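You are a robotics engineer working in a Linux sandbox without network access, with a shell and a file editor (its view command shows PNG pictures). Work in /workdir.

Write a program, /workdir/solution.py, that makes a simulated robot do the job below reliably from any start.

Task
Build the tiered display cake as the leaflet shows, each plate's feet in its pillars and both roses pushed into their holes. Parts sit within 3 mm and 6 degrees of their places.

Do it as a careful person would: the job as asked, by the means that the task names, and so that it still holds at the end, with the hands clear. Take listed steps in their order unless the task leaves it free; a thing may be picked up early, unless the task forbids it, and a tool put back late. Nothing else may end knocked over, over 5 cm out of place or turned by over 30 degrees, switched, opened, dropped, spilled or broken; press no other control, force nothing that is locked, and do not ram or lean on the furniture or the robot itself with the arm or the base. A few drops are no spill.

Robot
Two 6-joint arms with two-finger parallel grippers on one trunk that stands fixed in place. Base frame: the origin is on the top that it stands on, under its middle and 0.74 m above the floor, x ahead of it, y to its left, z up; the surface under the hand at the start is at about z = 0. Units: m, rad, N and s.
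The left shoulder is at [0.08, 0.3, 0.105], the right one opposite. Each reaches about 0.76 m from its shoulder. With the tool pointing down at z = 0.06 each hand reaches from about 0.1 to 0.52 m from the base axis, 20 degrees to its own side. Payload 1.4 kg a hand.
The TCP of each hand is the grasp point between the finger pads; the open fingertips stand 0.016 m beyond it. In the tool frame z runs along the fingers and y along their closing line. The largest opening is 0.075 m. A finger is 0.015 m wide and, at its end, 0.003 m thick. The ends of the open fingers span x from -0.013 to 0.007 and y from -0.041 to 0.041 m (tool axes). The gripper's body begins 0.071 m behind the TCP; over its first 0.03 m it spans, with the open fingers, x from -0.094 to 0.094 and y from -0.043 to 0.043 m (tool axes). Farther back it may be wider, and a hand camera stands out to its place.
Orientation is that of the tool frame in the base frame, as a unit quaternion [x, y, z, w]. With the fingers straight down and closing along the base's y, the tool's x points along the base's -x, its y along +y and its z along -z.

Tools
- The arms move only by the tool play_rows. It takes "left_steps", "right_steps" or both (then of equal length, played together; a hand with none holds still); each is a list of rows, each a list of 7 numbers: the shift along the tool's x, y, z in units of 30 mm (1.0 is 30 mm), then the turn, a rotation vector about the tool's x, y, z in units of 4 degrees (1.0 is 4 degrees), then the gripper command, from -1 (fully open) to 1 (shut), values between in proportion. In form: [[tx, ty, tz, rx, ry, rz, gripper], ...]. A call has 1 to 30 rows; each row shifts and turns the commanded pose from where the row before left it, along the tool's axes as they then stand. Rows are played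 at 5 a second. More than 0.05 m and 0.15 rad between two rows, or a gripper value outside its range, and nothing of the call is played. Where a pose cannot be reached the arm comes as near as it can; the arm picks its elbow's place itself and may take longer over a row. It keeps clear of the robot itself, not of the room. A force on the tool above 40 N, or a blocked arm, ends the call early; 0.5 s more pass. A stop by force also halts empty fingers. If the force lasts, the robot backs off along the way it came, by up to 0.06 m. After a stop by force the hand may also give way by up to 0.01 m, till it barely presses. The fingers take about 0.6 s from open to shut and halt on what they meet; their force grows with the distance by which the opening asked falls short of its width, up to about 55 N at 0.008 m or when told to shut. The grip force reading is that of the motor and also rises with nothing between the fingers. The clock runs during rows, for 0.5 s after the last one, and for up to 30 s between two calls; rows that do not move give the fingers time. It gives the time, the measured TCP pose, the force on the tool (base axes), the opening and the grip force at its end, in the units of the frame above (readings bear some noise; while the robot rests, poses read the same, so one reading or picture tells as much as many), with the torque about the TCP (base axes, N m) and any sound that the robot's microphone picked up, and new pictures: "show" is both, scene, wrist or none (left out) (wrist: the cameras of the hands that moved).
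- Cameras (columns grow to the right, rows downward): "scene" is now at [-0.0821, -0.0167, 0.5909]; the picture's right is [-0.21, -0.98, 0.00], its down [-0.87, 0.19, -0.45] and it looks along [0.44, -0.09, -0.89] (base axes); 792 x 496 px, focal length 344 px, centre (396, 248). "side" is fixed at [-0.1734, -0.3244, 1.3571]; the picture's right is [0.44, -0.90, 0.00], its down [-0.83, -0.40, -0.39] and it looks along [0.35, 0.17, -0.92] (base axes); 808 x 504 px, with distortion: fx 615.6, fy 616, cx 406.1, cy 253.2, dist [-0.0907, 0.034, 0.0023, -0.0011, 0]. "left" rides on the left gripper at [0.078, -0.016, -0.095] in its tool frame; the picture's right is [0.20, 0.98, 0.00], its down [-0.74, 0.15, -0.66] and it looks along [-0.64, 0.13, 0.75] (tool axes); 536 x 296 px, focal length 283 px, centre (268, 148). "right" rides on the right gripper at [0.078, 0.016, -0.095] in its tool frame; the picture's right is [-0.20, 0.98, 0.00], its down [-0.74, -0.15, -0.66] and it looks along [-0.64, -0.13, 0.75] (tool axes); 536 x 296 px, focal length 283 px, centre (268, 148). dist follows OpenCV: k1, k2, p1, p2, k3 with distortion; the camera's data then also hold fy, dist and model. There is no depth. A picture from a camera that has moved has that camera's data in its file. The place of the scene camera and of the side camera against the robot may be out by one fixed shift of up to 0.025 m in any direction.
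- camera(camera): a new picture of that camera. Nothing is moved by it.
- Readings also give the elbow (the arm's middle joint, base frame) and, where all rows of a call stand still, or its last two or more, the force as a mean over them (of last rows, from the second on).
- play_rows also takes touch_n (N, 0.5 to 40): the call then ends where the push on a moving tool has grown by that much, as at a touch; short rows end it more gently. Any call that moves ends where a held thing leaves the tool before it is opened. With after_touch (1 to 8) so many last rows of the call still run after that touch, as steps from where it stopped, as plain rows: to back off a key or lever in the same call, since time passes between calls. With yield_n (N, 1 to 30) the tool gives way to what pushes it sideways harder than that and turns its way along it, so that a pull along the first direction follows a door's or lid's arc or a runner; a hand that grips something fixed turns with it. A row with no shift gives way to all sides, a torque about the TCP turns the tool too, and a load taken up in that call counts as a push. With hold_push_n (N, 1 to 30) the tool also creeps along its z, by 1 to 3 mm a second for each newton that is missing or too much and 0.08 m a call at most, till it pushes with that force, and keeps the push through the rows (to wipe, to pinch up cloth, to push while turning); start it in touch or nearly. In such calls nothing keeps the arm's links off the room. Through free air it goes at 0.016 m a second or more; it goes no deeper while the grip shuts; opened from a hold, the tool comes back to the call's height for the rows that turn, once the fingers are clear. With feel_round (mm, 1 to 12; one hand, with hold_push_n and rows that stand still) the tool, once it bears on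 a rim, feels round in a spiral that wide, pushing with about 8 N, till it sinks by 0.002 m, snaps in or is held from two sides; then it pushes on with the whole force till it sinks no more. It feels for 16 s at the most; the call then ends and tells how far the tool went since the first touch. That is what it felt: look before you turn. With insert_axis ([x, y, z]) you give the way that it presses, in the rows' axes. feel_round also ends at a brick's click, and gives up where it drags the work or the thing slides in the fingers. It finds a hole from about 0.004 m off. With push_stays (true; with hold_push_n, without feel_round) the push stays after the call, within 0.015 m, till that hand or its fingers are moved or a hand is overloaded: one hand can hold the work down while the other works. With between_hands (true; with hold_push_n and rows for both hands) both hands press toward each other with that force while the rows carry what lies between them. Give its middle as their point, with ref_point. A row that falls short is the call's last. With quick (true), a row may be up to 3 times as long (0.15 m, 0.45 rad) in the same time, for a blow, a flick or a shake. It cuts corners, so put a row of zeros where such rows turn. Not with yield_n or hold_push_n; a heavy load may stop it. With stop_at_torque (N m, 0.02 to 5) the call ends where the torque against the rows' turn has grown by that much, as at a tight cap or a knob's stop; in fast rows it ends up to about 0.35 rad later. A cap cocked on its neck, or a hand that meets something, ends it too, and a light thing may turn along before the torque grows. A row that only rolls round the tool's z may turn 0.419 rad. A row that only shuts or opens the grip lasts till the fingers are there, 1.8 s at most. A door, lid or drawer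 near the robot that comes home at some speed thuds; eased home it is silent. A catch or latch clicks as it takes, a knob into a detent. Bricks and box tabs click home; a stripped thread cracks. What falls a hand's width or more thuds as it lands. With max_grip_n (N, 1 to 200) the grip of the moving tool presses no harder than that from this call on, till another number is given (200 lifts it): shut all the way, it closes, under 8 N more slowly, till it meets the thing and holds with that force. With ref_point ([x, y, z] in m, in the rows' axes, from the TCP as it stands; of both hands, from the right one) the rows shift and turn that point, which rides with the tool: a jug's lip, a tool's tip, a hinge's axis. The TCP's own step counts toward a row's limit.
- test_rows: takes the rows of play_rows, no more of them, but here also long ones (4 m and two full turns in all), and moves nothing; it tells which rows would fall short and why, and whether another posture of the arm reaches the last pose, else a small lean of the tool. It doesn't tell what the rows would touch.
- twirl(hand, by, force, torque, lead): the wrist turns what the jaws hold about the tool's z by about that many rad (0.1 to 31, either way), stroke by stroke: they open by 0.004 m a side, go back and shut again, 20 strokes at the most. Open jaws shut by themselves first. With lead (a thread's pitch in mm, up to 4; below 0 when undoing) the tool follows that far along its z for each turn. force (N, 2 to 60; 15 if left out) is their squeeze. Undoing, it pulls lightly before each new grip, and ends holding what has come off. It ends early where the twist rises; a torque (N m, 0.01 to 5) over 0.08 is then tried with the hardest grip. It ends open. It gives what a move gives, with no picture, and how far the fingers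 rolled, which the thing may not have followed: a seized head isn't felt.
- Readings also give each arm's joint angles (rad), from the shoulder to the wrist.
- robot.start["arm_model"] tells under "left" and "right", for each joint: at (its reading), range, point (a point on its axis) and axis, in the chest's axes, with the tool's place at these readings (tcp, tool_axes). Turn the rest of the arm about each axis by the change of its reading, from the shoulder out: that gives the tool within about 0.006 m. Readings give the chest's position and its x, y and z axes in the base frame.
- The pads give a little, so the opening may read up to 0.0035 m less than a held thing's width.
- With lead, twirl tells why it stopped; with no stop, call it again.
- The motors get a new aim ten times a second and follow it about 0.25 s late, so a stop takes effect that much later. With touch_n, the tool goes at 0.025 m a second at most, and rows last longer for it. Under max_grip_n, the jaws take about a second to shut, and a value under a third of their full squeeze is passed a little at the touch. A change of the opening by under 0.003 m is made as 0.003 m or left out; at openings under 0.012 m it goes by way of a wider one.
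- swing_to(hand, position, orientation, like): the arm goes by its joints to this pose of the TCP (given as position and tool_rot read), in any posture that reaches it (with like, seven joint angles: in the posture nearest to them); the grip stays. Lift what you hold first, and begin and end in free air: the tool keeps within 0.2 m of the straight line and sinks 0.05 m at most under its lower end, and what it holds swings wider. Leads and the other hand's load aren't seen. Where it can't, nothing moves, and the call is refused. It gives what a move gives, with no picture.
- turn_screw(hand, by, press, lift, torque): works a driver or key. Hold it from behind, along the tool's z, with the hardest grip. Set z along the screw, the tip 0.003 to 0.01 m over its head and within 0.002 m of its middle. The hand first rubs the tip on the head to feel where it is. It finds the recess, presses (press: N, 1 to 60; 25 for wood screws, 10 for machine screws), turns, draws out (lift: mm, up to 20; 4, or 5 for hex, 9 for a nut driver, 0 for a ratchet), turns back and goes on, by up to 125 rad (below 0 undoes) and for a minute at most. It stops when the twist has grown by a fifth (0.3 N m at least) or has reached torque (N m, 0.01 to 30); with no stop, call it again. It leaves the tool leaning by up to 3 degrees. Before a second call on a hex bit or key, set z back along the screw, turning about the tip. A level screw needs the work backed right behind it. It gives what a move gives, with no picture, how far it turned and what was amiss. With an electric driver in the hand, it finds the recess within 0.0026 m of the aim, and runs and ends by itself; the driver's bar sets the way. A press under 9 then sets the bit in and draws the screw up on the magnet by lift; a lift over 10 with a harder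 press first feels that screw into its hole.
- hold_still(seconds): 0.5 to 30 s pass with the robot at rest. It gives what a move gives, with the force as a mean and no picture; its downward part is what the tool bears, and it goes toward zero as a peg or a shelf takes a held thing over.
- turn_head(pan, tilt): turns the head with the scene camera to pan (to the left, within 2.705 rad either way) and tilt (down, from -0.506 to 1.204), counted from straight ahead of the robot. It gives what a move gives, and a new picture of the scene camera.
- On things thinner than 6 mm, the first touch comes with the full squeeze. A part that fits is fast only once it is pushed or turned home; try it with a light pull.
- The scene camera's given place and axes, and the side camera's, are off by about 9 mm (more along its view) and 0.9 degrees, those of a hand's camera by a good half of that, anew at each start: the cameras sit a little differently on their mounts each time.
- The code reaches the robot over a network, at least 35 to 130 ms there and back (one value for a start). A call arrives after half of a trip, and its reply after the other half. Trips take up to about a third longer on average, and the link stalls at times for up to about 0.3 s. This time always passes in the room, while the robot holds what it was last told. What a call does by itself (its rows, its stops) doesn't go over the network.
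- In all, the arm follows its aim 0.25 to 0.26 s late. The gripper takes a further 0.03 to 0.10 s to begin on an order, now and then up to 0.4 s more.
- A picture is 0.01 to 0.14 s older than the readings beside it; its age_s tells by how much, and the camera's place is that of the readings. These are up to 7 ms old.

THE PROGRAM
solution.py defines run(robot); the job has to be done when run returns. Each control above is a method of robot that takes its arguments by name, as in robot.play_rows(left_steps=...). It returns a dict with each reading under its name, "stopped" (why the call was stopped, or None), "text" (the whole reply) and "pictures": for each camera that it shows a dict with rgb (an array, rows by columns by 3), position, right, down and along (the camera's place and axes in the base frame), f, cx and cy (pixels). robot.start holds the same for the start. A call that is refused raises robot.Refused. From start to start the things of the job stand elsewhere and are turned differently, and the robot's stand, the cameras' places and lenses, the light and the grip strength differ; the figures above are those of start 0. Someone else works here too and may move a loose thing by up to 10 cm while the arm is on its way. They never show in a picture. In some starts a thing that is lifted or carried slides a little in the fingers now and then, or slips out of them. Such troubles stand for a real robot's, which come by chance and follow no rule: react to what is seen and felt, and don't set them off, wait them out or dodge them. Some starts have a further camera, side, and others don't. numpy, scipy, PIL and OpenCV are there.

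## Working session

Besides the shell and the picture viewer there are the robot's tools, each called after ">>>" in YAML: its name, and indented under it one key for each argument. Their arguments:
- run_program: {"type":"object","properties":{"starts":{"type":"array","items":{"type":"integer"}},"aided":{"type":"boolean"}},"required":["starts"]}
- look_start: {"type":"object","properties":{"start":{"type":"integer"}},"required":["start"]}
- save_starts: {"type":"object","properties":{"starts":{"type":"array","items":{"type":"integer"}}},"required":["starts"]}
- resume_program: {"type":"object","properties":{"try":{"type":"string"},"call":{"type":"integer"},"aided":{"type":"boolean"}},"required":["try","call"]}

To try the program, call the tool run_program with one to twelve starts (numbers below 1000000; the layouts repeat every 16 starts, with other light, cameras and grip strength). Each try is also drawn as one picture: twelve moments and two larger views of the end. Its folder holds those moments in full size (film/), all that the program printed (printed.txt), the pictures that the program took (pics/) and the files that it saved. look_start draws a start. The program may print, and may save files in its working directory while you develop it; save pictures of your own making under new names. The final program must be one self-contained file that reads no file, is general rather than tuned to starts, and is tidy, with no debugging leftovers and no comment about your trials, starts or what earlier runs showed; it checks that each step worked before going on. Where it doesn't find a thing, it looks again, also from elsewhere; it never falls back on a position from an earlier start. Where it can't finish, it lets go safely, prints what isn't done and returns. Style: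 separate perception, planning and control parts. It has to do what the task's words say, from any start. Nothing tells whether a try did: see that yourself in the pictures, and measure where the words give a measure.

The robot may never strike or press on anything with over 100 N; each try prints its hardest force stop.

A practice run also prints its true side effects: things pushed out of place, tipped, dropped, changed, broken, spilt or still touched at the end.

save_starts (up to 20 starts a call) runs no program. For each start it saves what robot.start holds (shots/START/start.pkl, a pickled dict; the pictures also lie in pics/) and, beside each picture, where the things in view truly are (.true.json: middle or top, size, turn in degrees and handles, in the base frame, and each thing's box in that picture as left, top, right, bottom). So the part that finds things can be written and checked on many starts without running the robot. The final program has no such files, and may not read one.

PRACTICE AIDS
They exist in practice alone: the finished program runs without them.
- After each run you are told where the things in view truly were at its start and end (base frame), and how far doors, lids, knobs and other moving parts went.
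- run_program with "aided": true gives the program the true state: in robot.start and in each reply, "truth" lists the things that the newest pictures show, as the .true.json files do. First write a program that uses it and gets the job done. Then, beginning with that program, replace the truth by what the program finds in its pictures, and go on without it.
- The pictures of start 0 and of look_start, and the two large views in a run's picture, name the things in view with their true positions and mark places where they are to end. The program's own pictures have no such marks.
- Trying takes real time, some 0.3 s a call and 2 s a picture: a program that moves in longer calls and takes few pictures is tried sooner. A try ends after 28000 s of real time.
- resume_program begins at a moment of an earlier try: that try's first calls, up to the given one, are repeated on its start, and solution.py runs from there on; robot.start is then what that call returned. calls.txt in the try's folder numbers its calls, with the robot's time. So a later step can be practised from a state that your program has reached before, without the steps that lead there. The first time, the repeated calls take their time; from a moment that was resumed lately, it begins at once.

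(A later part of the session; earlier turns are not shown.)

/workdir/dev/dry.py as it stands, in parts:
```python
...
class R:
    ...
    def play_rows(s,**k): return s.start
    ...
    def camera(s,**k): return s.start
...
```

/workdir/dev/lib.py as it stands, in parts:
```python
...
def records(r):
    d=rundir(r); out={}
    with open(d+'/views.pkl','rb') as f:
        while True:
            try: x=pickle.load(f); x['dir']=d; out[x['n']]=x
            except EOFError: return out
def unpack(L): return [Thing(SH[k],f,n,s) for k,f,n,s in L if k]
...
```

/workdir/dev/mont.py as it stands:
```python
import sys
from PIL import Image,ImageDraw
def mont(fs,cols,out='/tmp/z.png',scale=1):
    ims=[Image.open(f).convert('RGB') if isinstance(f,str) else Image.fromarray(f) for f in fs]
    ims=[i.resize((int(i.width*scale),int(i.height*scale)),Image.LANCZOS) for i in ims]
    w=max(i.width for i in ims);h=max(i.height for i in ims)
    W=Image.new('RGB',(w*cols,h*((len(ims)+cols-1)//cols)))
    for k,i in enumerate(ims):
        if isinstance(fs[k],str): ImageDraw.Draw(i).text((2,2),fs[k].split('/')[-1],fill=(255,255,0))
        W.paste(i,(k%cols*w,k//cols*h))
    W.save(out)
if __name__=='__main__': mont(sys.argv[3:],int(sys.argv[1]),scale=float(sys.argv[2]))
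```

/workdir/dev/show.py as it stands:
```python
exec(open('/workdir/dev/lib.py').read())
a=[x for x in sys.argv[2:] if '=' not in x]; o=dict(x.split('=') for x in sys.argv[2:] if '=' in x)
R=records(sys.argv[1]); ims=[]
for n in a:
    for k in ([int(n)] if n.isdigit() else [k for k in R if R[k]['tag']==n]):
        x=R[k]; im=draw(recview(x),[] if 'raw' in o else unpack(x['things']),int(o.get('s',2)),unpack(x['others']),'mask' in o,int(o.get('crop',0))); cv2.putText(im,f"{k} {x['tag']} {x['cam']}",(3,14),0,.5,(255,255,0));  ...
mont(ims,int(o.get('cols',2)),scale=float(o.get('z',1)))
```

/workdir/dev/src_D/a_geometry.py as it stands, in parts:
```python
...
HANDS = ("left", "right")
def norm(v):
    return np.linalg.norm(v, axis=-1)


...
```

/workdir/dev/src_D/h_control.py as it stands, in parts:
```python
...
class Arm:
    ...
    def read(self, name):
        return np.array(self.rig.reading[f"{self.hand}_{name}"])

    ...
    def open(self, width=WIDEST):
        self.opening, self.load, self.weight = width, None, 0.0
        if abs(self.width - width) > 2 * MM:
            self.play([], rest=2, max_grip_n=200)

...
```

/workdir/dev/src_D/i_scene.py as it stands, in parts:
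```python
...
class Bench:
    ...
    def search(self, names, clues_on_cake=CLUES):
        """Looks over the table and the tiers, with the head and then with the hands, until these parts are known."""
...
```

View /workdir/runs/053_start89/film.png

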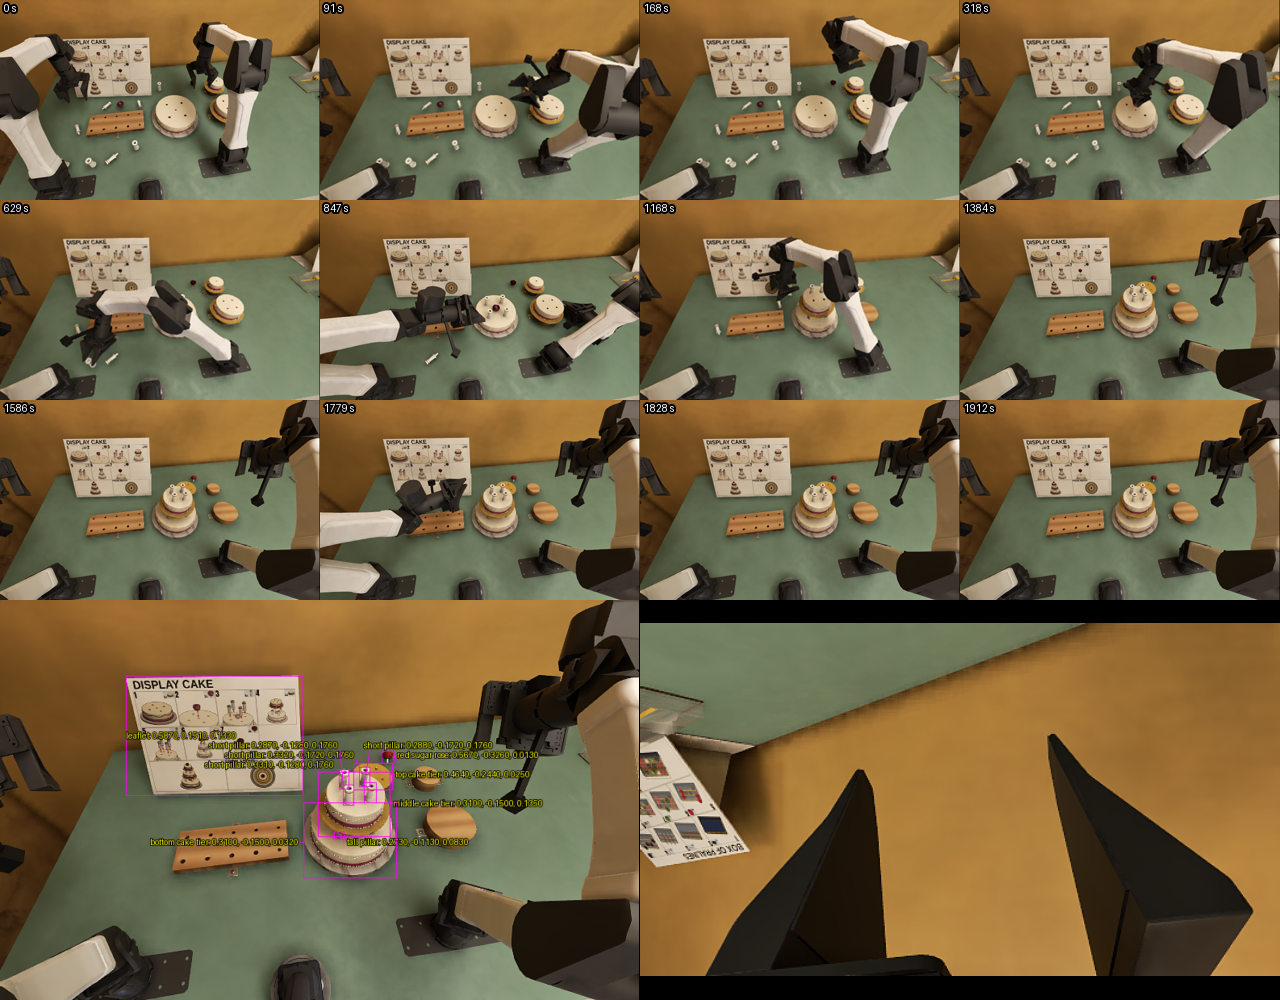

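```bash
cd /workdir && awk '{c=substr($1,2)+0} c>=675 && c<=697' runs/053_start89/trace.txt | cut -c1-260; sed -n '686,697p' runs/053_start89/calls.txt | cut -c1-300; grep -l "left the tool" runs/*/printed.txt; grep -H "left the tool\|slipped" runs/*/printed.txt | cut -c1-150
```

```text
c675 right open [ 424.7 -376.6  147. ] lead [ 1.3 -1.3  3.4 -0.1 -0.6 -0.2] q [  11.    3.  115.   42.  -42. -103.] [-0.2 -0.1 -0.4 -0.1 -0.2 -0.1] F [-0.4  0.1  0.7] w 0.0261
c677 right travel [ 504.4 -468.9   45. ] lead [-1.8 -1.6  3.1 -0.9 -0.6 -0.1] q [-42.  51. 105. -53.  78.  77.] [-0.3 -0.8  0.3  0.9  0.2 -1.5] F [0.  0.1 0.8] w 0.0261
c679 right settle [ 503.  -467.8   41.9] lead [-0.4 -2.7  9.3 -1.  -1.4 -0.1] q [-42.  51. 105. -51.  78.  75.] [-0.3 -1.   0.1 -1.4  0.2  0.7] F [ 1.6  0.  -0.9] w 0.0261
c680 right settle [ 500.8 -468.8   45.3] lead [ 0.2 -2.9  8.4 -1.1 -1.3  0. ] q [-42.  51. 106. -53.  78.  77.] [-0.3 -0.9 -0.3 -0.6  0.3  0. ] F [ 1.3 -0.5 -1.2] w 0.0261
c682 right glide [ 493.3 -460.7   43.2] lead [ 1.2  1.   8.4 -1.3 -1.4  0.3] q [-42.  49. 109. -55.  77.  76.] [ 0.2 -1.2  0.1 -0.5  0.1 -0.3] F [ 2.1 -1.3 -0.6] w 0.0261
c683 right settle [ 492.9 -456.6   44.3] lead [-0.1  0.9  8.2 -0.8 -1.   0.6] q [-42.  49. 110. -55.  78.  77.] [ 0.1 -1.2  0.   0.2  0.5 -0.3] F [ 0.1 -0.4 -1.6] w 0.0261
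c684 right settle [ 493.9 -457.6   44. ] lead [ 0.3 -2.2  8.8 -1.  -1.3 -0.2] q [-42.  49. 109. -54.  78.  75.] [-0.2 -1.   0.1 -1.2  0.   0.5] F [ 0.7  0.6 -1. ] w 0.0261
c685 right glide [ 482.6 -447.3   45.3] lead [ 1.9  1.1  6.8 -0.8 -0.9  0.3] q [-42.  47. 114. -59.  77.  78.] [ 0.3 -0.9 -0.1 -0.3 -0.   0. ] F [ 0.2 -1.5 -1. ] w 0.0261
c686 right settle [ 485.  -446.3   43.4] lead [ 2.3  0.4  4.7 -0.9 -0.9  0.3] q [-41.  48. 114. -58.  77.  77.] [ 0.3 -0.5 -0.4  0.2  0.  -0.5] F [ 0.1 -0.1 -2.2] w 0.0261
c687 right grip [ 484.9 -446.2   43.1] lead [ 2.4  0.3  5.  -1.  -1.1  0.4] q [-41.  48. 114. -57.  77.  77.] [ 0.3 -0.4 -0.5 -0.3  0.1 -0.3] F [-0.1  1.2  1.1] w 0.0033
c688 right bear [ 485.2 -446.1   42.9] lead [ 1.9  0.3  8.3 -1.  -1.2  0.3] q [-41.  48. 113. -57.  77.  77.] [ 0.2 -1.  -0.2 -0.6  0.1  0.2] F [-1.   1.3 -0.3] w 0.0033
c689 right glide [ 484.1 -445.1   66. ] lead [ 1.5 -0.6  9.8 -0.7 -1.3  0.1] q [-41.  43. 114. -52.  77.  76.] [ 0.1 -0.9 -0.2 -1.5  0.1  1.3] F [ 2.6 -1.4 -4.3] w 0.0033
c690 right settle [ 484.7 -445.5   73.4] lead [ 1.5 -1.5  5.8 -0.6 -0.5  0.1] q [-41.  43. 115. -57.  77.  79.] [-0.  -0.7 -0.7  1.2  0.1 -0.6] F [-1.  -0.3  0.9] w 0.0033
c691 right settle [ 485.1 -445.8   64.5] lead [ 1.7 -2.5  8.5 -0.7 -1.1  0.1] q [-41.  43. 114. -52.  77.  75.] [-0.1 -0.6 -0.6 -0.8  0.2  0.8] F [-4.5  2.3  1.6] w 0.0033
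c692 right settle [ 484.8 -445.5   67.7] lead [ 0.3 -2.1 10.4 -0.6 -1.3  0.3] q [-41.  43. 114. -53.  77.  76.] [-0.2 -0.8 -0.4 -1.5  0.6  1.4] F [ 1.  -0.8 -1.8] w 0.0033
c693 left travel [280.3 390.4 271.4] lead [ 0.2 -0.2  2.9  0.6 -0.6  0.3] q [ 26. -30. 100.  65.  -6.   6.] [-0.5 -0.4 -0.1 -0.3  0.7 -0.4] F [ 0.1 -1.1 -0.5] w 0.0261
c695 right travel [ 485.8 -389.   135.1] lead [ 0.8 -0.6  4.6 -0.6 -0.8 -0.1] q [-35.  27. 123. -49.  71.  80.] [-0.  -0.5 -0.2 -0.4 -0.1  0.1] F [-1.9  1.3  0.7] w 0.0
c696 right open [ 485.6 -388.8  135.1] lead [ 1.  -0.7  4.6 -0.5 -0.8 -0.2] q [-35.  27. 123. -49.  71.  80.] [-0.  -0.4 -0.2 -0.6 -0.2  0.3] F [-0.2  0.9  1.1] w 0.03
c697 right travel [ 413.  -347.   234.1] lead [ 1.2  1.6  7.  -0.4 -1.  -0. ] q [-28. -11. 110.  49.  32. 105.] [ 0.4 -0.5 -0.6 -0.2 -0.2  0.5] F [-0.1 -0.6 -0.1] w 0.03
686 1350.0 s play_rows
687 1351.5 s play_rows
688 1352.5 s play_rows
689 1354.7 s play_rows
690 1355.7 s play_rows
691 1356.7 s play_rows
692 1357.6 s play_rows
693 1367.0 s play_rows
694 1369.7 s play_rows
695 1370.5 s swing_to
696 1371.6 s play_rows
697 1375.3 s play_rows
runs/024_start1/printed.txt
runs/039_start44/printed.txt
runs/043_start48/printed.txt
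runs/053_start89/printed.txt
runs/024_start1/printed.txt:short pillar: the left arm's move ended early: stopped in row 6 (left hand): the held thing left the tool; the commanded p
runs/024_start1/printed.txt:short pillar: the left arm's move ended early: stopped in row 8 (left hand): the held thing left the tool; the commanded p
runs/039_start44/printed.txt:middle tier: the right arm's move ended early: stopped in row 7 (right hand): the held thing left the tool; the commanded
runs/043_start48/printed.txt:middle tier: the held thing left the tool
runs/053_start89/printed.txt:top tier: the right arm's move ended early: stopped in row 9 (right hand): the held thing left the tool; the commanded po
```

```bash
cd /workdir && sed -n '150,214p' src/b_shapes.py; grep -n "FINGER" -A8 src/a_geometry.py | head -70
```

```text
    face, edge = (GOLD, RIM) if feet else (MARBLE, MARBLE)
    return Turned([(0, 0, SHADE), (plate, 0, SHADE), (plate, thick, edge), (cake + 2.5, thick, face),
                   (cake + 2.5, thick + 3, VAGUE), (cake, thick + 5, VAGUE), (cake, ribbon, RIBBON),
                   (cake, height - 3, CREAM), (cake - 1, height - 1, CREAM), (cake - 3, height, CREAM),
                   (0, height, CREAM)], holes, feet)


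TALL = pillar_shape(11, 8, 4, 50)
SHORT = pillar_shape(9, 6.8, 3.7, 40)
ROSE = Turned([(0, -13, WHITE), (1.4, -13, WHITE), (2.8, -9, WHITE), (2.8, 0, WHITE), (10, 0, LEAF), (12, 3, LEAF),
               (13.2, 3, PETAL), (15.2, 8, PETAL), (16.5, 17, PETAL),
               (12, 21.5, PETAL), (4, 24.5, PETAL), (0, 24.5, PETAL)])
BOTTOM = tier_shape(115, 10, 95, 27, 64, [(x, y, 4.7) for x, y in square(36.8)] + [(0, 0, 3.2)])
MIDDLE = tier_shape(78, 4, 61.9, 19.7, 48, [(x, y, 3.8) for x, y in square(21.9)], square(36.8))
TOP = tier_shape(55, 4, 39, 19.7, 42, [(0, 0, 3.3)], square(21.9))
TIER_NAMES = {BOTTOM: "bottom tier", MIDDLE: "middle tier", TOP: "top tier"}
STAND_HEIGHT = 42 * MM
STANDS = {MIDDLE: drum(57, -42, -7), TOP: drum(38, -42, -7)}
WEIGHTS = {MIDDLE: 2.8, TOP: 1.2}
RACK = Board((106, 258, 20), WOOD)
BRACKETS = {MIDDLE: Board((22, 164, 7), VAGUE), TOP: Board((22, 124, 7), VAGUE), RACK: Board((154, 24, 7), VAGUE)}
# The heights of the faces on which a stray part may come to lie.
FACES = {RACK: [RACK.top], **{tier: [tier.profile[2, 1], tier.top] for tier in (BOTTOM, MIDDLE, TOP)}}
LEAFLET, LEAFLET_LEAN = Board((3, 420, 305), WHITE), 30 * DEG


@dataclass(eq=False)
class Thing:
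    """A body where it was last seen, and how plainly the pictures showed it there."""
    shape: Shape
    frame: np.ndarray
    name: str = ""
    score: float = 0.0
    marks: tuple = ()    # for each view, how plainly it showed each edge point
    covariance: np.ndarray = None

    @property
    def support(self):
        """How much of the pictures this pose explains, beyond what chance would."""
        return sum((marks - 0.15).sum() for marks in self.marks)

    @property
    def scores(self):
        """The score in each view; NaN where little of the thing was in sight."""
        return np.array([marks.mean() if len(marks) > 20 else np.nan for marks in self.marks])

    @property
    def axis(self):
        return self.frame[:3, 2]

    @property
    def centre(self):
        return self.at(self.shape.middle)

    def at(self, points):
        return points @ self.frame[:3, :3].T + self.frame[:3, 3]

    def local(self, points):
        return (points - self.frame[:3, 3]) @ self.frame[:3, :3]

    def moved(self, motion):
        return replace(self, frame=motion @ self.frame)

    def cast(self, eye, rays):
        return self.shape.cast(self.local(eye), rays @ self.frame[:3, :3])
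131:    FINGER = MM * np.array(
132-        [(-2, 14.5, 1.5), (3, 14.5, 1.5), (-7, 8, 1.7), (0, 9, 1.7),
133-         (6, 9, 1.7), (-14, 0, 2.5), (-5, 0, 2.5), (5, 0, 2.5)]
134-        + [(x, -12, 3) for x in (-24, -10, 4)] + [(x, -24, 4.5) for x in (-34, -22, -10, 3)]
135-        + [(x, -38, 7) for x in (-46, -30, -15, 0)] + [(x, -59, 11) for x in (-84, -64, -44, -23, -2)])
136-
137-    def __init__(self, hand):
138-        self.side = 1 if hand == "left" else -1
139-        self.base = shift([0.06, 0.3 * self.side, 0.105])
--
153:        self.radii = np.concatenate([s[:, 3] for s in self.links] + [self.FINGER[:, 2]] * 2)
154:        self.group = np.repeat(np.arange(6), [len(s) for s in self.links] + [2 * len(self.FINGER)])
155-        self.round = (self.group < 5) & ~np.isclose(self.radii, 13 * MM)
156-
157-    def frames(self, q):
158-        q = np.asarray(q)
159-        waist = self.base @ pose(turn(2, q[..., 0]))
160-        upper = waist @ pose(turn(1, q[..., 1]), self.SHOULDER)
161-        fore = upper @ pose(turn(1, q[..., 2] - np.pi / 2), self.UPPER)
162-        link = fore @ pose(turn(1, q[..., 3]), self.FORE)
--
228:        x, z, radius = self.FINGER.T
229-        return np.concatenate([np.c_[x, s * (width / 2 + radius), z] for s in (1, -1)])
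230-
231-    @staticmethod
232-    def hand_solids(width):
233-        """Both fingers and the gripper's body as planes (n, d), inside where n.p < d."""
234-        half = width / 2
235-        fingers = [[(0, -s, 0, -half - 0.0008), (1, 0, 0, 0.008), (0, 0, 1, 0.0155), (0, 0, -1, 0.07),
236-                    (-1, 0, 0.9, 0.02), (0, s, 0.3, half + 0.008)] for s in (1, -1)]
```

```bash
cd /workdir && grep -v "anchor " runs/039_start44/log.txt | grep -B14 -A6 "left the tool" | cut -c1-240 | head -60; grep -v "anchor " runs/024_start1/log.txt | grep -B8 "!! .*left the tool" | cut -c1-240 | head -40
```

```text
c317 aimed 0.659 1.05 
c318 lowered 0.0118 [ -0.433    0.7587 -11.7609   0.8917   0.36    -0.3795] 
c319 pressed 2 0.00893 [ 0.4998 -0.9851 -8.9295 -0.131   0.0316 -0.1209] 
c320 pressed 4 0.00482 [ 0.0789 -0.8685 -4.824  -0.6903  0.3554 -0.0569] 
c321 pressed 6 -0.000239 [ 0.0981 -1.3084  0.2322 -0.935   0.3485  0.1711] 
c326 check <tall pillar [ 0.2731 -0.1115  0.0826] tilt 1.2 az -69 s 0.62> [0.8519 0.0996 1.2173] TRUE tall pillar [0.273, -0.113, 0.083] tilt 0 yaw 104.0 [0.68 0.59]  #93 #94
c326 checkpoint 5 middle tier 
c330 tier located < [ 0.2893 -0.3979  0.0626] tilt 0.0 az -17 s 0.77> TRUE middle cake tier [0.29, -0.4, 0.063] tilt 0 yaw -90.0  #95
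c330 stock []  #96
c330 pick right 8.56 0.026 [ 0.9837  0.172  -0.0529] [-0.      0.9986 -0.0523  0.074  -0.002   0.0001] 
c337 hover < [ 0.2893 -0.3978  0.0628] tilt 0.1 az -42 s 0.76> 0.753 TRUE middle cake tier [0.29, -0.4, 0.063] tilt 0 yaw -90.0  #97
c343 closing [-0.1066 -0.381   0.5422  0.0222 -0.0518  0.0584] 
c344 gripped 0.0036 
c346 onward left 4.3 True [ 0.4659 -0.8848  0.    ] [0.4642 0.168  0.161 ] 
c348 !! play_rows stopped in row 7 (right hand): the held thing left the tool; the commanded pose is now the measured one [heard: thud] 
c348 anchoring right [-9.3 -1.1  2.1 -1.7  8.5 -2. ] 2.63 
c349 SETBACK the right arm's move ended early: stopped in row 7 (right hand): the held thing left the tool; the commanded pose is now the measured one  
c353 tier located < [ 0.4063 -0.3875  0.1052] tilt 0.5 az 70 s 0.20> TRUE top cake tier [0.455, -0.405, 0.06] tilt 0 yaw -90.0  #98
c353 SETBACK it is not where it was  
c355 tier located < [ 0.4067 -0.3892  0.1032] tilt 1.0 az 142 s 0.23> TRUE top cake tier [0.455, -0.405, 0.06] tilt 0 yaw -90.0  #99
c355 SETBACK it is not where it was  
c357 tier located < [ 0.4101 -0.3914  0.0913] tilt 1.5 az 65 s 0.20> TRUE top cake tier [0.455, -0.405, 0.06] tilt 0 yaw -90.0  #100
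c357 SETBACK it is not where it was  
c386 stock [<short pillar [0.3097 0.3446 0.009 ] tilt 91.6 az 26 s 0.81>]  #108
c388 located <short pillar [0.3097 0.3446 0.009 ] tilt 91.6 az 26 s 0.81> <short pillar [0.3101 0.3448 0.0091] tilt 91.5 az 25 s 0.71> TRUE short pillar [0.309, 0.344, 0.009] tilt 91 yaw 115.0  #109 #110
c388 pick left 0.111 0.034 [-0.1807 -0.0852 -0.9798] [-0.9848 -0.     -0.1736  0.0345  0.      0.0146] 
c394 hover <short pillar [0.3114 0.3447 0.0092] tilt 92.1 az 25 s 0.75> 0.806 TRUE short pillar [0.309, 0.344, 0.009] tilt 91 yaw 115.0  #111
c402 closing [-0.0797  0.8549  0.3177  0.2784 -0.0086 -0.1551] 
c403 gripped 0.0152 
c405 held <short pillar [0.3138 0.3456 0.0482] tilt 92.1 az 26 s 0.66> [-0.0021 -0.5991 -0.4239 -0.2386  0.5891  1.0594] TRUE short pillar [0.312, 0.345, 0.048] tilt 90 yaw 115.0  #112
c405 onward left 0 False [-0.3359 -0.9274 -0.1649] [ 0.338  -0.1635  0.1983] 
c406 !! play_rows stopped in row 6 (left hand): the held thing left the tool; the commanded pose is now the measured one [] 
--
c482 check <short pillar [ 0.3367 -0.171   0.1756] tilt 0.7 az -5 s 0.56> [1.1037 0.1495 0.6809] TRUE short pillar [0.333, -0.172, 0.176] tilt 0 yaw 113.0  #128 #129
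c482 checkpoint 7 short pillar 
c485 stock [<red rose [0.4305 0.1058 0.0191] tilt 0.0 az 149 s 0.59> <short pillar [0.4276 0.0385 0.0085] tilt 92.4 az 142 s 0.78>]  #130
c489 located <short pillar [0.4276 0.0385 0.0085] tilt 92.4 az 142 s 0.78> <short pillar [0.4276 0.039  0.0085] tilt 92.2 az 142 s 0.77> TRUE short pillar [0.424, 0.037, 0.009] tilt 91 yaw -128.0  #131 #132
c489 pick left 0.88 0.034 [ 0.4206 -0.3282 -0.8458] [ 0.866   0.     -0.5    -0.0303  0.      0.026 ] 
c494 hover <short pillar [0.428  0.0381 0.0087] tilt 92.7 az 142 s 0.69> 0.588 TRUE short pillar [0.424, 0.037, 0.009] tilt 91 yaw -128.0  #133
c496 closing [-0.1627 -0.6754 -0.5002  0.1511  0.2806  0.0806] 
c497 gripped 0.0161 
c498 !! play_rows stopped in row 8 (left hand): the held thing left the tool; the commanded pose is now the measured one [] 
```

```bash
cd /workdir && cat > /tmp/tiers.py <<'E'
import glob,re,numpy as np
from collections import Counter
C=Counter()
for d in sorted(glob.glob('runs/0[2345]*')):
    try: L=open(d+'/log.txt').read().splitlines()
    except: continue
    step=None;b=None
    for l in L:
        if 'checkpoint' in l: step=l.split('checkpoint')[1].strip()
        if not step or 'tier' not in step: continue
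        w=l.split()
        if len(w)<3: continue
        if w[1]=='pick':
            v=np.array(re.findall(r'\[([^\]]*)\]',l)[-1].split(),float)
            if len(v)<6: continue
            b=round(np.degrees(np.arctan2(v[3],v[5]))); C[step.split()[-2],b,int(np.sign(v[1]))]+=1
        elif w[1]=='held':
            m=re.search(r'> \[([^\]]*)\]',l)
            if not m: continue
            g=np.array(m[1].split(),float)
            if np.linalg.norm(g[:3])>5 or np.linalg.norm(g[3:])>4.5: print(d[5:],step,b,w[0],g.round(1))
        elif 'left the tool' in l and w[1]=='!!': print(d[5:],step,b,'DROP')
for k in sorted(C): print(k,C[k])
E
python3 /tmp/tiers.py
```

```text
022_start3 5 middle tier 90 c336 [ 8.1  9.6 -1.1 -2.8  1.1  0.8]
024_start3 5 middle tier 90 c323 [-0.2 15.5 -0.7 -2.7 -0.4 -0.1]
024_start3 5 middle tier 90 c339 [ 6.2 -0.8 -1.1 -0.2  1.  -0. ]
024_start3 5 middle tier 90 c347 [-6.2 -0.1  0.9  0.1 -0.7  0.4]
024_start3 10 top tier 90 c682 [ 3.6 -3.8  0.5 -1.8  2.5 -1. ]
024_start5 5 middle tier 90 c385 [ 0.6  4.7  2.   1.2  0.2 -0. ]
025_start12 5 middle tier 90 c334 [-3.9  9.6 -1.6 -2.5 -0.7 -0. ]
025_start8 5 middle tier 90 c300 [ 1.4  8.8 -0.7 -3.4 -1.1 -0.5]
028_start0 5 middle tier 90 c343 [ 0.3  0.1  0.7 -0.4  0.1 -9. ]
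028_start0 5 middle tier 90 c352 [-1.6  1.2 -1.1  0.7 -0.4  8.5]
028_start0 5 middle tier 90 c364 [ 1.7 -0.3  1.1 -0.9  0.8 -6. ]
028_start0 5 middle tier 90 c380 [-0.8 -0.9 -1.4  0.5 -0.1  6.6]
028_start4 5 middle tier 90 c323 [ 2.3  5.  -0.2 -2.9 -1.   0.3]
030_start14 5 middle tier 90 c331 [-5.3  4.5 -0.4 -2.5 -1.1  0.4]
030_start15 5 middle tier 90 c332 [ 2.9 -1.7  0.4 -0.3 -0.  -6. ]
030_start15 5 middle tier 90 c342 [-3.6  1.  -0.3  0.3 -0.4  6.1]
030_start15 5 middle tier 90 c348 [ 7.1 -1.1  0.9 -0.4  0.6 -9. ]
030_start15 5 middle tier 90 c356 [-7.2  0.9 -0.3  0.9 -0.5 -0.4]
030_start15 5 middle tier 90 c363 [-1.5 -1.1  0.3 -0.5  0.2  8.4]
030_start15 5 middle tier 90 c377 [ 5.4 -2.  -0.6 -0.4  0.6  3. ]
030_start9 5 middle tier 90 c612 [ 2.4 -1.4  0.1 -0.4  0.6  6. ]
030_start9 5 middle tier 90 c633 [-2.4  1.6 -0.   0.2  0.  -6.5]
034_start17 5 middle tier 90 c332 [-5.4  0.6 -0.6  0.3 -0.4 -0.6]
034_start17 5 middle tier 90 c356 [ 5.  -0.5 -0.1 -0.2  0.3  0.8]
034_start19 5 middle tier 90 c302 [  6.5  10.7  -2.9  -2.9   1.5 -10.5]
034_start19 5 middle tier 90 c311 [ 0.8  0.5  0.4 -0.1  0.2  9.4]
034_start19 10 top tier 90 c591 [ 4.1 -3.3  0.8 -1.3  2.7  0.1]
034_start21 5 middle tier 90 c291 [-6.2  0.1 -0.2 -2.5  0.8  2.2]
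034_start24 5 middle tier 90 c336 [ 1.1  8.5  0.6 -2.7 -1.6  0.2]
036_start16 5 middle tier 90 c347 [ 4.3 -0.   0.6 -0.3  1.  -6. ]
036_start20 5 middle tier 90 c313 [ 0.7  5.6 -0.1 -2.8 -0.8 -0.2]
036_start26 5 middle tier 90 c367 [-4.9 11.7 -0.1  1.  -0.2 -9. ]
036_start28 5 middle tier 90 c322 [-6.9  7.4 -0.5 -2.5 -0.5  1.9]
037_start33 5 middle tier 90 c316 [-7.4 -0.2 -3.9 -3.2 -1.3  0.6]
037_start34 5 middle tier 90 c377 [-4.3  2.2 -2.  -3.  -0.3 -0.7]
037_start35 5 middle tier 90 c296 [ 4.6 12.4 -2.1 -2.8  0.7 -0.3]
037_start36 5 middle tier 90 c300 [ 1.7  5.  -1.3 -3.  -0.   0.3]
037_start38 10 top tier 90 c588 [-0.7 -3.9  3.1 -1.1  2.7  0.2]
037_start40 5 middle tier 90 c356 [ 4.9  6.7 -1.6 -2.7  0.7  0.7]
037_start41 5 middle tier 90 c374 [-1.8 -0.8 -0.1  0.4  0.5 -6. ]
039_start44 5 middle tier 90 DROP
039_start46 5 middle tier 90 c318 [-2.5  4.8 -2.4 -2.6 -0.9  0.8]
040_start44 5 middle tier 90 c333 [ 4.7 12.6 -1.3 -3.3  0.5 -2.2]
040_start50 5 middle tier 90 c379 [-2.3  7.4 -1.2 -2.8 -1.3 -3.9]
040_start51 5 middle tier 90 c307 [-5.3 18.6 -5.1 -3.6 -3.7  1.9]
040_start51 5 middle tier 90 c343 [ 0.2  5.7 -0.4  0.4 -0.8 -2.8]
040_start60 5 middle tier 90 c358 [ 3.5  9.3 -1.  -2.8  0.9  0.2]
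044_start62 5 middle tier 90 c381 [ 1.8  5.2  0.3 -0.3 -0.8 -3.2]
044_start64 5 middle tier 90 c354 [ 4.2  2.9  0.2 -0.1  0.4  0.8]
044_start67 5 middle tier 90 c315 [ 4.4  8.3 -2.7 -2.9  0.9 -0.4]
044_start67 10 top tier 90 c603 [ 4.1 -1.4  2.6 -2.   2.4 -0.6]
044_start68 5 middle tier 90 c295 [ 5.2  3.3 -0.5 -3.   0.   0.4]
044_start72 5 middle tier 90 c305 [ 8.3  4.2 -0.7 -3.2  1.4 -0.1]
046_start66 5 middle tier 90 c364 [ 1.4  4.7 -2.3 -2.9 -0.3 -2.2]
048_start83 5 middle tier 90 c316 [ 3.8 12.8  0.8 -2.7  0.1 -1. ]
049_start7 5 middle tier 90 c307 [-7.9 -0.1  2.1 -0.6 -0.7  0.5]
052_start92 5 middle tier 90 c351 [-1.3 10.6  0.9 -0.3 -0.6  0.6]
052_start94 5 middle tier 90 c349 [-0.6  5.1 -3.   0.1 -0.3 -0.4]
052_start94 10 top tier 90 c671 [ 5.2  2.   1.7  0.2  0.1 -1.7]
052_start96 5 middle tier 90 c304 [-0.8  5.  -2.7  0.1 -0.2 -4.1]
052_start97 5 middle tier 90 c293 [-3.5  5.3 -1.6  0.2 -0.5 -2.4]
052_start97 5 middle tier 90 c311 [ 5.4 -0.8  0.4 -0.5  0.8 -6. ]
052_start99 5 middle tier 90 c299 [ 6.6 13.4 -0.6  0.1  0.1 -0.7]
053_start101 5 middle tier 90 c301 [-0.5  0.1 -0.1 -0.1 -0.8  6. ]
053_start101 5 middle tier 90 c320 [-5.6 -1.3  0.3  1.   0.3 -9.9]
053_start103 5 middle tier 90 c327 [ 4.  -3.1 -1.3 -0.  -0.5  0. ]
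053_start104 5 middle tier 90 c338 [ 8.1  3.5 -0.6 -0.1 -0.2  0. ]
053_start106 5 middle tier 90 c327 [ 6.9  4.2  1.9 -0.  -0.7 -3.3]
053_start89 10 top tier 90 DROP
053_start92 5 middle tier 90 c343 [-1.4  9.  -2.3 -0.2 -0.3  1.2]
('middle', -60, -1) 1
('middle', -45, -1) 1
('middle', 60, 1) 1
('middle', 75, -1) 3
('middle', 90, -1) 1
('middle', 90, 1) 100
('top', -60, 1) 3
('top', 60, 1) 1
('top', 75, 1) 16
('top', 90, 1) 79
```

```bash
cd /workdir && cat > /tmp/tiers2.py <<'E'
exec(open('/workdir/dev/lib.py').read())
import re,os
for d in sorted(glob.glob('runs/0[45]*')):
    if not os.path.exists(d+'/views.pkl'): continue
    L=open(d+'/log.txt').read().splitlines(); R=None
    step=None; out=[]
    for l in L:
        if 'checkpoint' in l:
            if out: print(d[5:],step.split()[1][:3],' '.join(out))
            step=l.split('checkpoint')[1].strip(); out=[]
        if not step or 'tier' not in step: continue
        w=l.split()
        if len(w)<3: continue
        if w[1]=='pick':
            v=np.array(re.findall(r'\[([^\]]*)\]',l)[-1].split(),float); out.append('%s(%.0f,%.0f)'%(w[2][0].upper(),v[3]*1e3,v[5]*1e3))
        elif w[1]=='held':
            R=R or records(d[5:]); ns=list(map(int,re.findall(r'#(\d+)',l))); x=R.get(ns[0])
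            if not x: continue
            seen=unpack(x['things'])[0]
            k=int(np.argmin(x['widths'])); p=(x['bulk']['hands'][k][0]@seen.frame)[:3,3]*1e3
            out.append('%s(%.0f,%.0f)'%(HANDS[k][0],p[0],p[2]))
E
python3 /tmp/tiers2.py
```

```text
040_start44 mid R(74,0) r(77,13) r(77,12) r(76,13) l(75,-0) l(75,-0)
040_start44 top R(51,0) r(50,1) r(50,1)
040_start46 mid R(74,0) r(76,4) r(77,5) l(75,2) l(75,4) l(75,5)
040_start46 top R(51,0) r(48,2) r(49,2)
040_start48 mid R(74,0) r(75,2) r(75,1) l(75,2) l(75,2) l(75,1)
040_start48 top R(51,0) r(50,0) r(49,1)
040_start49 mid R(74,0) r(76,2) r(75,1) r(77,1) r(75,1) l(75,0) l(76,0) l(76,0) l(76,0)
040_start49 top R(51,0) r(51,1) r(52,0)
040_start50 mid R(74,0) r(72,8) r(73,7) r(73,8) l(75,0) l(76,0)
040_start50 top R(51,0) r(49,-0) r(50,-1) r(50,-1)
040_start51 mid R(74,0) r(83,17) r(84,15) r(81,14) l(70,-5) l(71,-4)
040_start51 top R(51,0) r(49,-0) r(49,-0)
040_start52 mid R(74,0) r(72,4) r(71,4) l(75,1) l(75,2)
040_start52 top R(51,0) r(46,-1) r(47,-2)
040_start53 mid R(74,0) r(74,3) r(73,3) l(73,-4) l(72,-5)
040_start53 top R(51,0) r(52,3) r(53,3) r(52,3)
040_start54 mid R(74,0) r(74,-0) r(73,-1) l(-70,36) l(-72,35) l(-71,36)
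040_start54 top R(51,0) r(52,-1) r(52,-1)
040_start55 mid R(74,0) r(74,-1) r(74,-0) l(74,22) l(75,20) l(74,21)
040_start55 top R(51,14) r(51,13) r(51,13)
040_start60 mid R(74,0) r(74,10) r(75,10) r(73,10) l(73,-1) l(72,-1)
040_start60 top R(51,0) r(49,0) r(50,-1)
040_start61 mid R(74,0) r(74,3) r(73,0) l(74,20) l(76,20) l(76,20)
040_start61 top R(51,0) r(48,-1) r(49,-1)
042_start48 top L(-50,29) l(-50,29) l(-51,29)
044_start62 mid R(74,0) r(77,4) r(76,4) l(73,-5) l(73,-7) l(73,-6) l(74,-6)
044_start62 top R(51,0) r(49,2) r(50,2)
044_start63 mid R(74,0) r(76,2) r(74,0) l(74,-2) l(73,1) l(74,-2)
044_start63 top R(51,0) r(50,-0) r(51,-0)
044_start64 mid R(74,0) r(75,-1) r(75,-1) l(76,2) l(78,5) l(75,1)
044_start64 top R(51,0) r(49,-1) r(50,0)
044_start65 mid R(74,0) r(76,-1) r(76,-0) l(75,1) l(76,2) l(76,2)
044_start65 top R(51,0) r(48,1) r(49,1)
044_start66 mid R(74,0) r(75,5) r(75,6) r(75,6) l(74,1) l(75,2) l(75,1) l(74,2)
044_start66 top R(51,0) r(49,-0) r(49,-0)
044_start67 mid R(74,0) r(72,9) r(71,13) r(72,12) l(72,21) l(72,21)
044_start67 top R(51,0) r(48,2) r(48,2)
044_start68 mid R(74,0) r(69,3) r(71,2) r(74,3) l(73,23) l(73,21) l(73,21)
044_start68 top R(51,0) r(49,-0) r(49,-1)
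044_start69 mid R(74,0) r(75,2) r(75,2) l(70,20) l(70,21)
044_start69 top R(51,0) r(51,0) r(52,-1) r(52,-1)
044_start70 mid R(74,0) r(73,-0) r(74,0) l(-70,41) l(-69,40) l(-69,40)
044_start70 top R(51,0) r(51,1) r(52,1) r(51,0)
044_start71 mid R(74,0) r(73,2) r(70,1) l(76,-1) l(74,-1) l(74,-1)
044_start71 top R(51,14) r(47,13) r(47,13)
044_start72 mid R(74,0) r(70,9) r(70,10) r(69,10) l(-68,40) l(-68,40)
044_start72 top R(51,0) r(49,-1) r(50,-1)
044_start73 mid R(74,0) r(73,2) r(72,1) l(75,1) l(76,2) l(75,2)
044_start73 top R(51,0) r(50,-2) r(50,-2)
046_start66 mid R(74,0) r(73,5) r(73,5) r(72,5) l(75,-1) l(75,0)
046_start66 top R(51,0) r(49,1) r(51,1) r(50,1)
048_start82 mid R(74,0) r(74,1) r(73,0) l(73,19) l(72,20) l(73,19) l(73,20) r(73,0) r(74,-1)
048_start82 top R(51,0) r(49,-1) r(50,-0)
048_start83 mid R(74,0) r(74,13) r(72,13) r(73,14) l(72,1) l(71,1)
048_start83 top R(51,0) r(48,1) r(49,1)
049_start11 mid R(74,0) r(74,-1) r(72,-0) l(74,19) l(76,20) l(76,21)
049_start11 top R(51,14) r(51,11) r(52,11)
049_start5 mid R(67,39) r(68,37) r(69,39) l(70,2) l(70,2)
049_start5 top R(51,0) r(51,-0) r(51,-0)
049_start7 mid R(74,0) r(77,-6) r(78,-6) r(79,-6) l(74,1) l(73,1)
049_start7 top R(51,14) r(49,12) r(49,12)
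049_start74 mid R(74,0) r(73,1) r(72,1) l(73,20) l(73,21) l(73,21)
049_start74 top R(51,14) r(48,11) r(49,10) r(50,10)
052_start100 mid R(74,0) r(73,5) r(72,5) l(74,1) l(74,1)
052_start100 top R(51,0) r(49,-1) r(50,-2) r(50,-2)
052_start101 mid R(74,0) r(78,0) r(76,2) r(76,-1) l(71,19) l(72,20) l(72,20)
052_start101 top R(51,0) r(52,-0) r(52,-0)
052_start89 mid R(74,0) r(73,2) r(73,2) l(75,0) l(76,2) l(76,2) l(77,2)
052_start89 top R(51,0) r(48,3) r(49,2)
052_start92 mid R(74,0) r(75,10) r(76,9) r(77,9) l(74,1) l(74,3) l(74,4)
052_start92 top R(51,0) r(49,-0) r(49,-1)
052_start94 mid R(74,0) r(76,5) r(75,5) r(77,5) l(75,-0) l(74,0)
052_start94 top R(51,0) r(50,5) r(50,6)
052_start96 mid R(74,0) r(76,5) r(78,6) r(76,6) l(75,0) l(76,1) l(75,2)
052_start96 top R(51,0) r(50,0) r(50,1)
052_start97 mid R(74,0) r(77,5) r(77,6) r(71,5) l(74,2) l(74,3) l(75,3)
052_start97 top R(51,0) r(50,1) r(51,0)
052_start98 mid R(74,0) r(74,1) r(73,1) l(74,-1) l(74,1) l(75,1)
052_start98 top R(51,0) r(49,-0) r(49,-1)
052_start99 mid R(74,0) r(72,14) r(72,14) r(72,14) l(71,20) l(71,20)
052_start99 top R(51,0) r(48,1) r(49,1)
053_start101 mid R(74,0) r(76,-0) r(76,-0) l(68,24) l(69,22) l(69,22)
053_start101 top R(51,0) r(51,-0) r(51,-0)
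053_start102 mid R(74,0) r(73,0) r(74,1) l(-70,41) l(-69,44) l(-69,44) L(-70,40) l(-70,41) l(-70,41) l(-69,41) l(-70,41)
053_start102 top R(51,0) r(49,3) r(49,3)
053_start103 mid R(74,0) r(73,1) r(68,2) l(76,16) l(76,18) l(77,18)
053_start103 top R(51,14) r(49,15) r(49,14)
053_start104 mid R(74,0) r(70,8) r(70,8) r(69,9) l(-69,39) l(-69,39)
053_start104 top R(51,0) r(51,0) r(52,-0)
053_start105 mid R(74,0) r(75,1) r(75,2) l(-70,41) l(-71,42)
053_start105 top R(51,0) r(49,-1) r(49,-2)
053_start106 mid R(74,0) r(72,8) r(73,7) r(70,8) l(73,19) l(74,21) l(74,21)
053_start106 top R(51,14) r(50,13) r(50,13)
053_start89 mid R(74,0) r(74,1) r(73,2) l(74,-1) l(75,-0) l(75,0) l(75,0)
053_start92 mid R(74,0) r(75,10) r(75,10) r(74,10) l(74,1) l(75,1)
053_start92 top R(51,0) r(48,-0) r(49,-0)
```

```bash
cd /workdir && cat > solution.py <<'E'
import numpy as np
from scipy.spatial.transform import Rotation as R
def run(robot):
    o=robot.start
    def go(d,n):
        nonlocal o
        M=R.from_quat(o['right_tool_rot']).as_matrix(); s=M.T@np.array(d)/n/0.03
        o=robot.play_rows(right_steps=[list(s*k)+[0,0,0,1] for k in [0.5]+[1]*(n-1)+[0.5]])
        print(o['t'],o['right_position'],o['right_width'],o['right_grasp_force'],o['right_wrist_force'],o['stopped'])
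    print(o['right_position'],o['right_width'],o['right_grasp_force'])
    go([0,0.1,0.12],13)
    for n in (6,4,3,2):
        go([0,-0.07,0],n); go([0,0.07,0],n)
    for n in (6,3):
        go([0,0,-0.06],n); go([0,0,0.06],n)
    robot.camera(camera='scene')
E
grep -v "anchor " runs/053_start102/log.txt | awk '/checkpoint 1 /,/checkpoint 6 /' | grep -B9 -A1 SETBACK | cut -c1-250
```

```text
c118 checkpoint 1 tall pillar 
c122 stock [<tall pillar [0.1172 0.2042 0.0292] tilt 0.8 az 47 s 0.62> <short pillar [0.1993 0.0979 0.0049] tilt 90.9 az 84 s 0.68>]  #41
c124 located <tall pillar [0.1172 0.2042 0.0292] tilt 0.8 az 47 s 0.62> <tall pillar [0.1172 0.2035 0.0306] tilt 0.9 az 65 s 0.62> TRUE tall pillar [0.118, 0.205, 0.032] tilt 0 yaw -74.0  #42 #43
c124 pick right 8.2 0.038 [-0.6984  0.3149 -0.6427] [-0.766  -0.     -0.6428  0.0156  0.      0.0213] 
c131 hover <tall pillar [0.118  0.2036 0.0327] tilt 0.3 az 110 s 0.54> 0.47 TRUE tall pillar [0.118, 0.205, 0.032] tilt 0 yaw -74.0  #44
c134 closing [ 0.0451 -0.384  -0.1746 -0.027   0.1565  0.0227] 
c135 gripped 0.0192 
c136 onward right 0 False [ 0.5412  0.5367 -0.6474] [ 0.343  -0.2413  0.0893] 
c143 held <tall pillar [ 0.3469 -0.2363  0.1183] tilt 4.1 az 137 s 0.23> [ 0.4578 -0.837  -0.0186 -3.0994 -2.9932 -0.0161] TRUE tall pillar [0.347, -0.236, 0.119] tilt 1 yaw 175.0 [0.23 0.29 0.2 ]  #45 #46 #47
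c143 SETBACK the pictures do not show how it lies in the hand  
c144 onward right 0 False [ 0.5412  0.5367 -0.6474] [ 0.343  -0.2413  0.0893] 
c151 held <tall pillar [ 0.3468 -0.2366  0.1172] tilt 3.6 az 137 s 0.23> [ 0.2258 -0.3507 -0.047  -2.5152 -2.4176 -0.017 ] TRUE tall pillar [0.347, -0.236, 0.117] tilt 1 yaw 175.0 [0.22 0.3  0.21]  #48 #49 #50
c151 SETBACK the pictures do not show how it lies in the hand  
c152 onward right 0 False [ 0.5412  0.5367 -0.6474] [ 0.343  -0.2413  0.0893] 
c159 held <tall pillar [ 0.3471 -0.2358  0.1168] tilt 5.0 az 94 s 0.30> [ 0.1508 -0.3224  0.2422 -4.7485 -0.4986  0.0753] TRUE tall pillar [0.347, -0.236, 0.117] tilt 1 yaw 175.0 [0.22 0.53 0.35]  #51 #52 #53
c167 held <tall pillar [ 0.3477 -0.2374  0.0993] tilt 0.2 az -84 s 0.24> [ 0.0778 -0.1784 -0.1647  0.264   0.1322 -0.0045] TRUE tall pillar [0.348, -0.238, 0.1] tilt 5 yaw 175.0 [0.26 0.23]  #54 #55
c167 SETBACK the pictures do not show how it lies in the hand  
c179 anchoring left [ 0.9 -0.4  0.7  0.1 -0.6  0.1] 0 
--
c306 stock [<tall pillar [0.2932 0.2683 0.0127] tilt 90.3 az 82 s 0.73> <short pillar [0.331  0.3085 0.0082] tilt 92.8 az 118 s 0.81>]  #90
c308 located <tall pillar [0.2932 0.2683 0.0127] tilt 90.3 az 82 s 0.73> <tall pillar [0.2942 0.2672 0.0111] tilt 91.1 az 81 s 0.63> TRUE tall pillar [0.296, 0.268, 0.011] tilt 92 yaw 175.0  #91 #92
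c308 pick left 0.567 0.038 [-0.0536 -0.3566 -0.9327] [-0.9397  0.     -0.342   0.0196  0.      0.0144] 
c312 hover <tall pillar [0.2957 0.268  0.0102] tilt 91.1 az 81 s 0.63> 0.64 TRUE tall pillar [0.296, 0.268, 0.011] tilt 92 yaw 175.0  #93
c322 closing [-0.2254 -0.7183 -0.2066  0.0328  0.0575  0.089 ] 
c323 gripped 0.0182 
c324 onward left 0 False [ 0.61   -0.7139 -0.344 ] [ 0.2687 -0.1589  0.0877] 
c334 held <tall pillar [ 0.2725 -0.1626  0.1186] tilt 2.2 az 132 s 0.40> [-0.7626  0.8221  0.7388 -1.6795 -1.2441 -0.009 ] TRUE tall pillar [0.273, -0.162, 0.119] tilt 1 yaw -27.0 [0.24 0.55 0.59]  #94 #95 #96
c345 held <tall pillar [ 0.2712 -0.1628  0.0992] tilt 5.6 az 141 s 0.19> [-0.7755 -0.3385  0.3077 -3.6431 -4.2797  0.0103] TRUE tall pillar [0.273, -0.163, 0.099] tilt 1 yaw -27.0 [0.28 0.17]  #97 #98
c345 SETBACK the pictures do not show how it lies in the hand  
c346 onward left 0 False [ 0.3253 -0.8668 -0.3779] [ 0.2714 -0.1595  0.0871] 
--
c427 aimed 2.44 0.616 
c430 held < [ 0.3098 -0.2005  0.1469] tilt 0.3 az 93 s 0.56> [-0.0168 -0.0934  0.0232  0.0404 -0.0818 -0.0072] TRUE middle cake tier [0.311, -0.198, 0.147] tilt 1 yaw -89.0 [0.56]  #115
c430 aimed 0.332 0.286 
c431 lowered 0.00491 [ 0.6033 -0.422  -3.136   0.7501  1.0163 -0.1031] 
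c432 pressed 2 0.00404 [ 0.3681 -1.0013 -2.7497  0.4784  0.8079 -0.1828] 
c433 pressed 4 0.000994 [ 0.5315 -1.1247 -0.2446 -0.0161  0.7926 -0.1464] 
c438 check < [ 0.3084 -0.1995  0.1381] tilt 3.7 az 159 s 0.61> [0.8007 3.6439 3.7812] TRUE middle cake tier [0.31, -0.197, 0.138] tilt 4 yaw -89.0 [0.61]  #116
c441 check < [ 0.3091 -0.1981  0.1384] tilt 3.7 az 158 s 0.64> [2.05   3.933  3.8074] TRUE middle cake tier [0.31, -0.197, 0.138] tilt 4 yaw -89.0 [0.61 0.67]  #117 #118
c443 check < [ 0.3093 -0.1979  0.1385] tilt 3.8 az 158 s 0.65> [2.2465 4.0164 4.0235] TRUE middle cake tier [0.31, -0.197, 0.138] tilt 4 yaw -89.0 [0.61 0.68 0.67]  #119 #120 #121
c443 SETBACK it does not sit in its place  
c447 stock []  #122
c447 pick left 0 0.026 [-0.4367 -0.8996 -0.0066] [-0.     -1.      0.     -0.07    0.002   0.0404] 
c457 hover < [ 0.3094 -0.1969  0.1378] tilt 4.2 az 161 s 0.75> 0.707 TRUE middle cake tier [0.31, -0.197, 0.138] tilt 4 yaw -89.0  #123
c461 closing [-0.2374  0.6256  0.3722 -0.0519  0.1047  0.0354] 
c462 gripped 0.0036 
c464 onward left 0 False [-0.4638 -0.886   0.    ] [ 0.2674 -0.1332  0.116 ] 
c472 held < [ 0.3103 -0.2022  0.1709] tilt 0.6 az -131 s 0.58> [ 0.014  -1.299   0.1198  0.7293 -0.2146 -0.1235] TRUE middle cake tier [0.311, -0.202, 0.171] tilt 1 yaw -90.0 [0.69 0.46]  #124 #125
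c477 SETBACK the bottom tier is not seen where it was  
c481 follow < [ 0.3101 -0.2006  0.032 ] tilt 0.0 az 0 s 0.83> < [ 0.3102 -0.2009  0.0323] tilt 0.1 az 25 s 0.17> [ 0.0757 -0.33    0.      0.      0.      7.5006]  #126
c481 onward left 0 False [-0.4618 -0.8869  0.013 ] [ 0.2672 -0.132   0.1152] 
c488 held < [ 0.31   -0.2007  0.1669] tilt 0.9 az -38 s 0.56> [-0.1384 -0.1906 -0.2401  0.0957  0.3297 -0.169 ] TRUE middle cake tier [0.31, -0.2, 0.167] tilt 1 yaw -90.0 [0.66 0.44]  #127 #128
c492 SETBACK the bottom tier is not seen where it was  
c496 follow < [ 0.3101 -0.2006  0.032 ] tilt 0.0 az 0 s 0.83> < [ 0.3101 -0.2005  0.0321] tilt 0.1 az 31 s 0.17> [-0.0836  0.0719  0.      0.      0.      7.5006]  #129
```

>>> resume_program:
  try: "053_start89"
  call: 693
  aided: true

```text
start 89: the program ran to its end; ended at 1388 s after 14 calls; force stops 0; side effects: none; picture: runs/054_start89/film.png
truly, at the start (base frame, m): middle cake tier middle [0.29, -0.4, 0.063], turned -90.0 degrees; top cake tier middle [0.455, -0.405, 0.06], turned -90.0 degrees; tall pillar middle [0.175, 0.045, 0.032], turned 180.0 degrees; short pillar middle [0.146, 0.144, 0.009], turned -144.0 degrees; tall pillar middle [0.142, 0.318, 0.032], turned -71.0 degrees; short pillar middle [0.423, 0.197, 0.009], turned 47.0 degrees; tall pillar middle [0.13, 0.214, 0.032], turned -20.0 degrees; short pillar middle [0.415, 0.023, 0.009], turned -79.0 degrees; tall pillar middle [0.501, -0.098, 0.032], turned -47.0 degrees; short pillar middle [0.297, 0.312, 0.009], turned 115.0 degrees; pink sugar rose middle [0.41, 0.119, 0.019], turned -94.0 degrees; red sugar rose middle [0.518, -0.304, 0.019], turned 54.0 degrees; bottom cake tier middle [0.31, -0.15,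 0.032], turned -90.0 degrees; leaflet middle [0.587, 0.151, 0.133], turned -96.0 degrees
truly, at the end (base frame, m): 
[0.4737, -0.448, 0.0726] 0.0033 53.9
1369.6 [0.4718, -0.3918, 0.1465] 0.0 40.8 [0.9, -0.3, 0.2] stopped in row 9 (right hand): the held thing left the tool; the commanded pose is now the measured one
1371.6 [0.4721, -0.4589, 0.1478] 0.0 40.7 [-1.6, 2.6, 1.4] None
1373.5 [0.4715, -0.392, 0.1426] 0.0 40.7 [1.0, -1.4, -0.7] None
1375.1 [0.4722, -0.4601, 0.1482] 0.0 40.8 [-1.8, 1.6, 0.6] None
1376.7 [0.4724, -0.3924, 0.1448] 0.0 41.0 [1.5, -1.1, -0.8] None
1378.0 [0.4723, -0.4602, 0.1489] 0.0 40.6 [-3.0, 4.2, 1.2] None
1379.4 [0.4721, -0.3927, 0.1457] 0.0 40.1 [2.5, -2.4, -1.0] None
1380.5 [0.4714, -0.4608, 0.1497] 0.0 40.4 [0.3, 2.0, -2.1] None
1381.7 [0.4725, -0.3932, 0.1468] 0.0 40.6 [2.6, -1.1, -3.1] None
1383.7 [0.472, -0.3929, 0.0901] 0.0 40.9 [0.1, 0.0, 1.5] None
1385.7 [0.472, -0.3917, 0.1446] 0.0 40.5 [-0.4, -1.5, -0.8] None
1387.0 [0.4726, -0.3923, 0.0904] 0.0 40.3 [-1.3, 0.1, 0.9] None
1388.4 [0.4723, -0.3919, 0.1441] 0.0 40.7 [0.0, -0.9, -2.0] None
```

```bash
cd /workdir && cp dev/final_C.py solution.py && python3 dev/show.py 053_start102 45 46 47 54 55 97 98 115 crop=150 s=3 cols=4
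```

```text
(no output)
```

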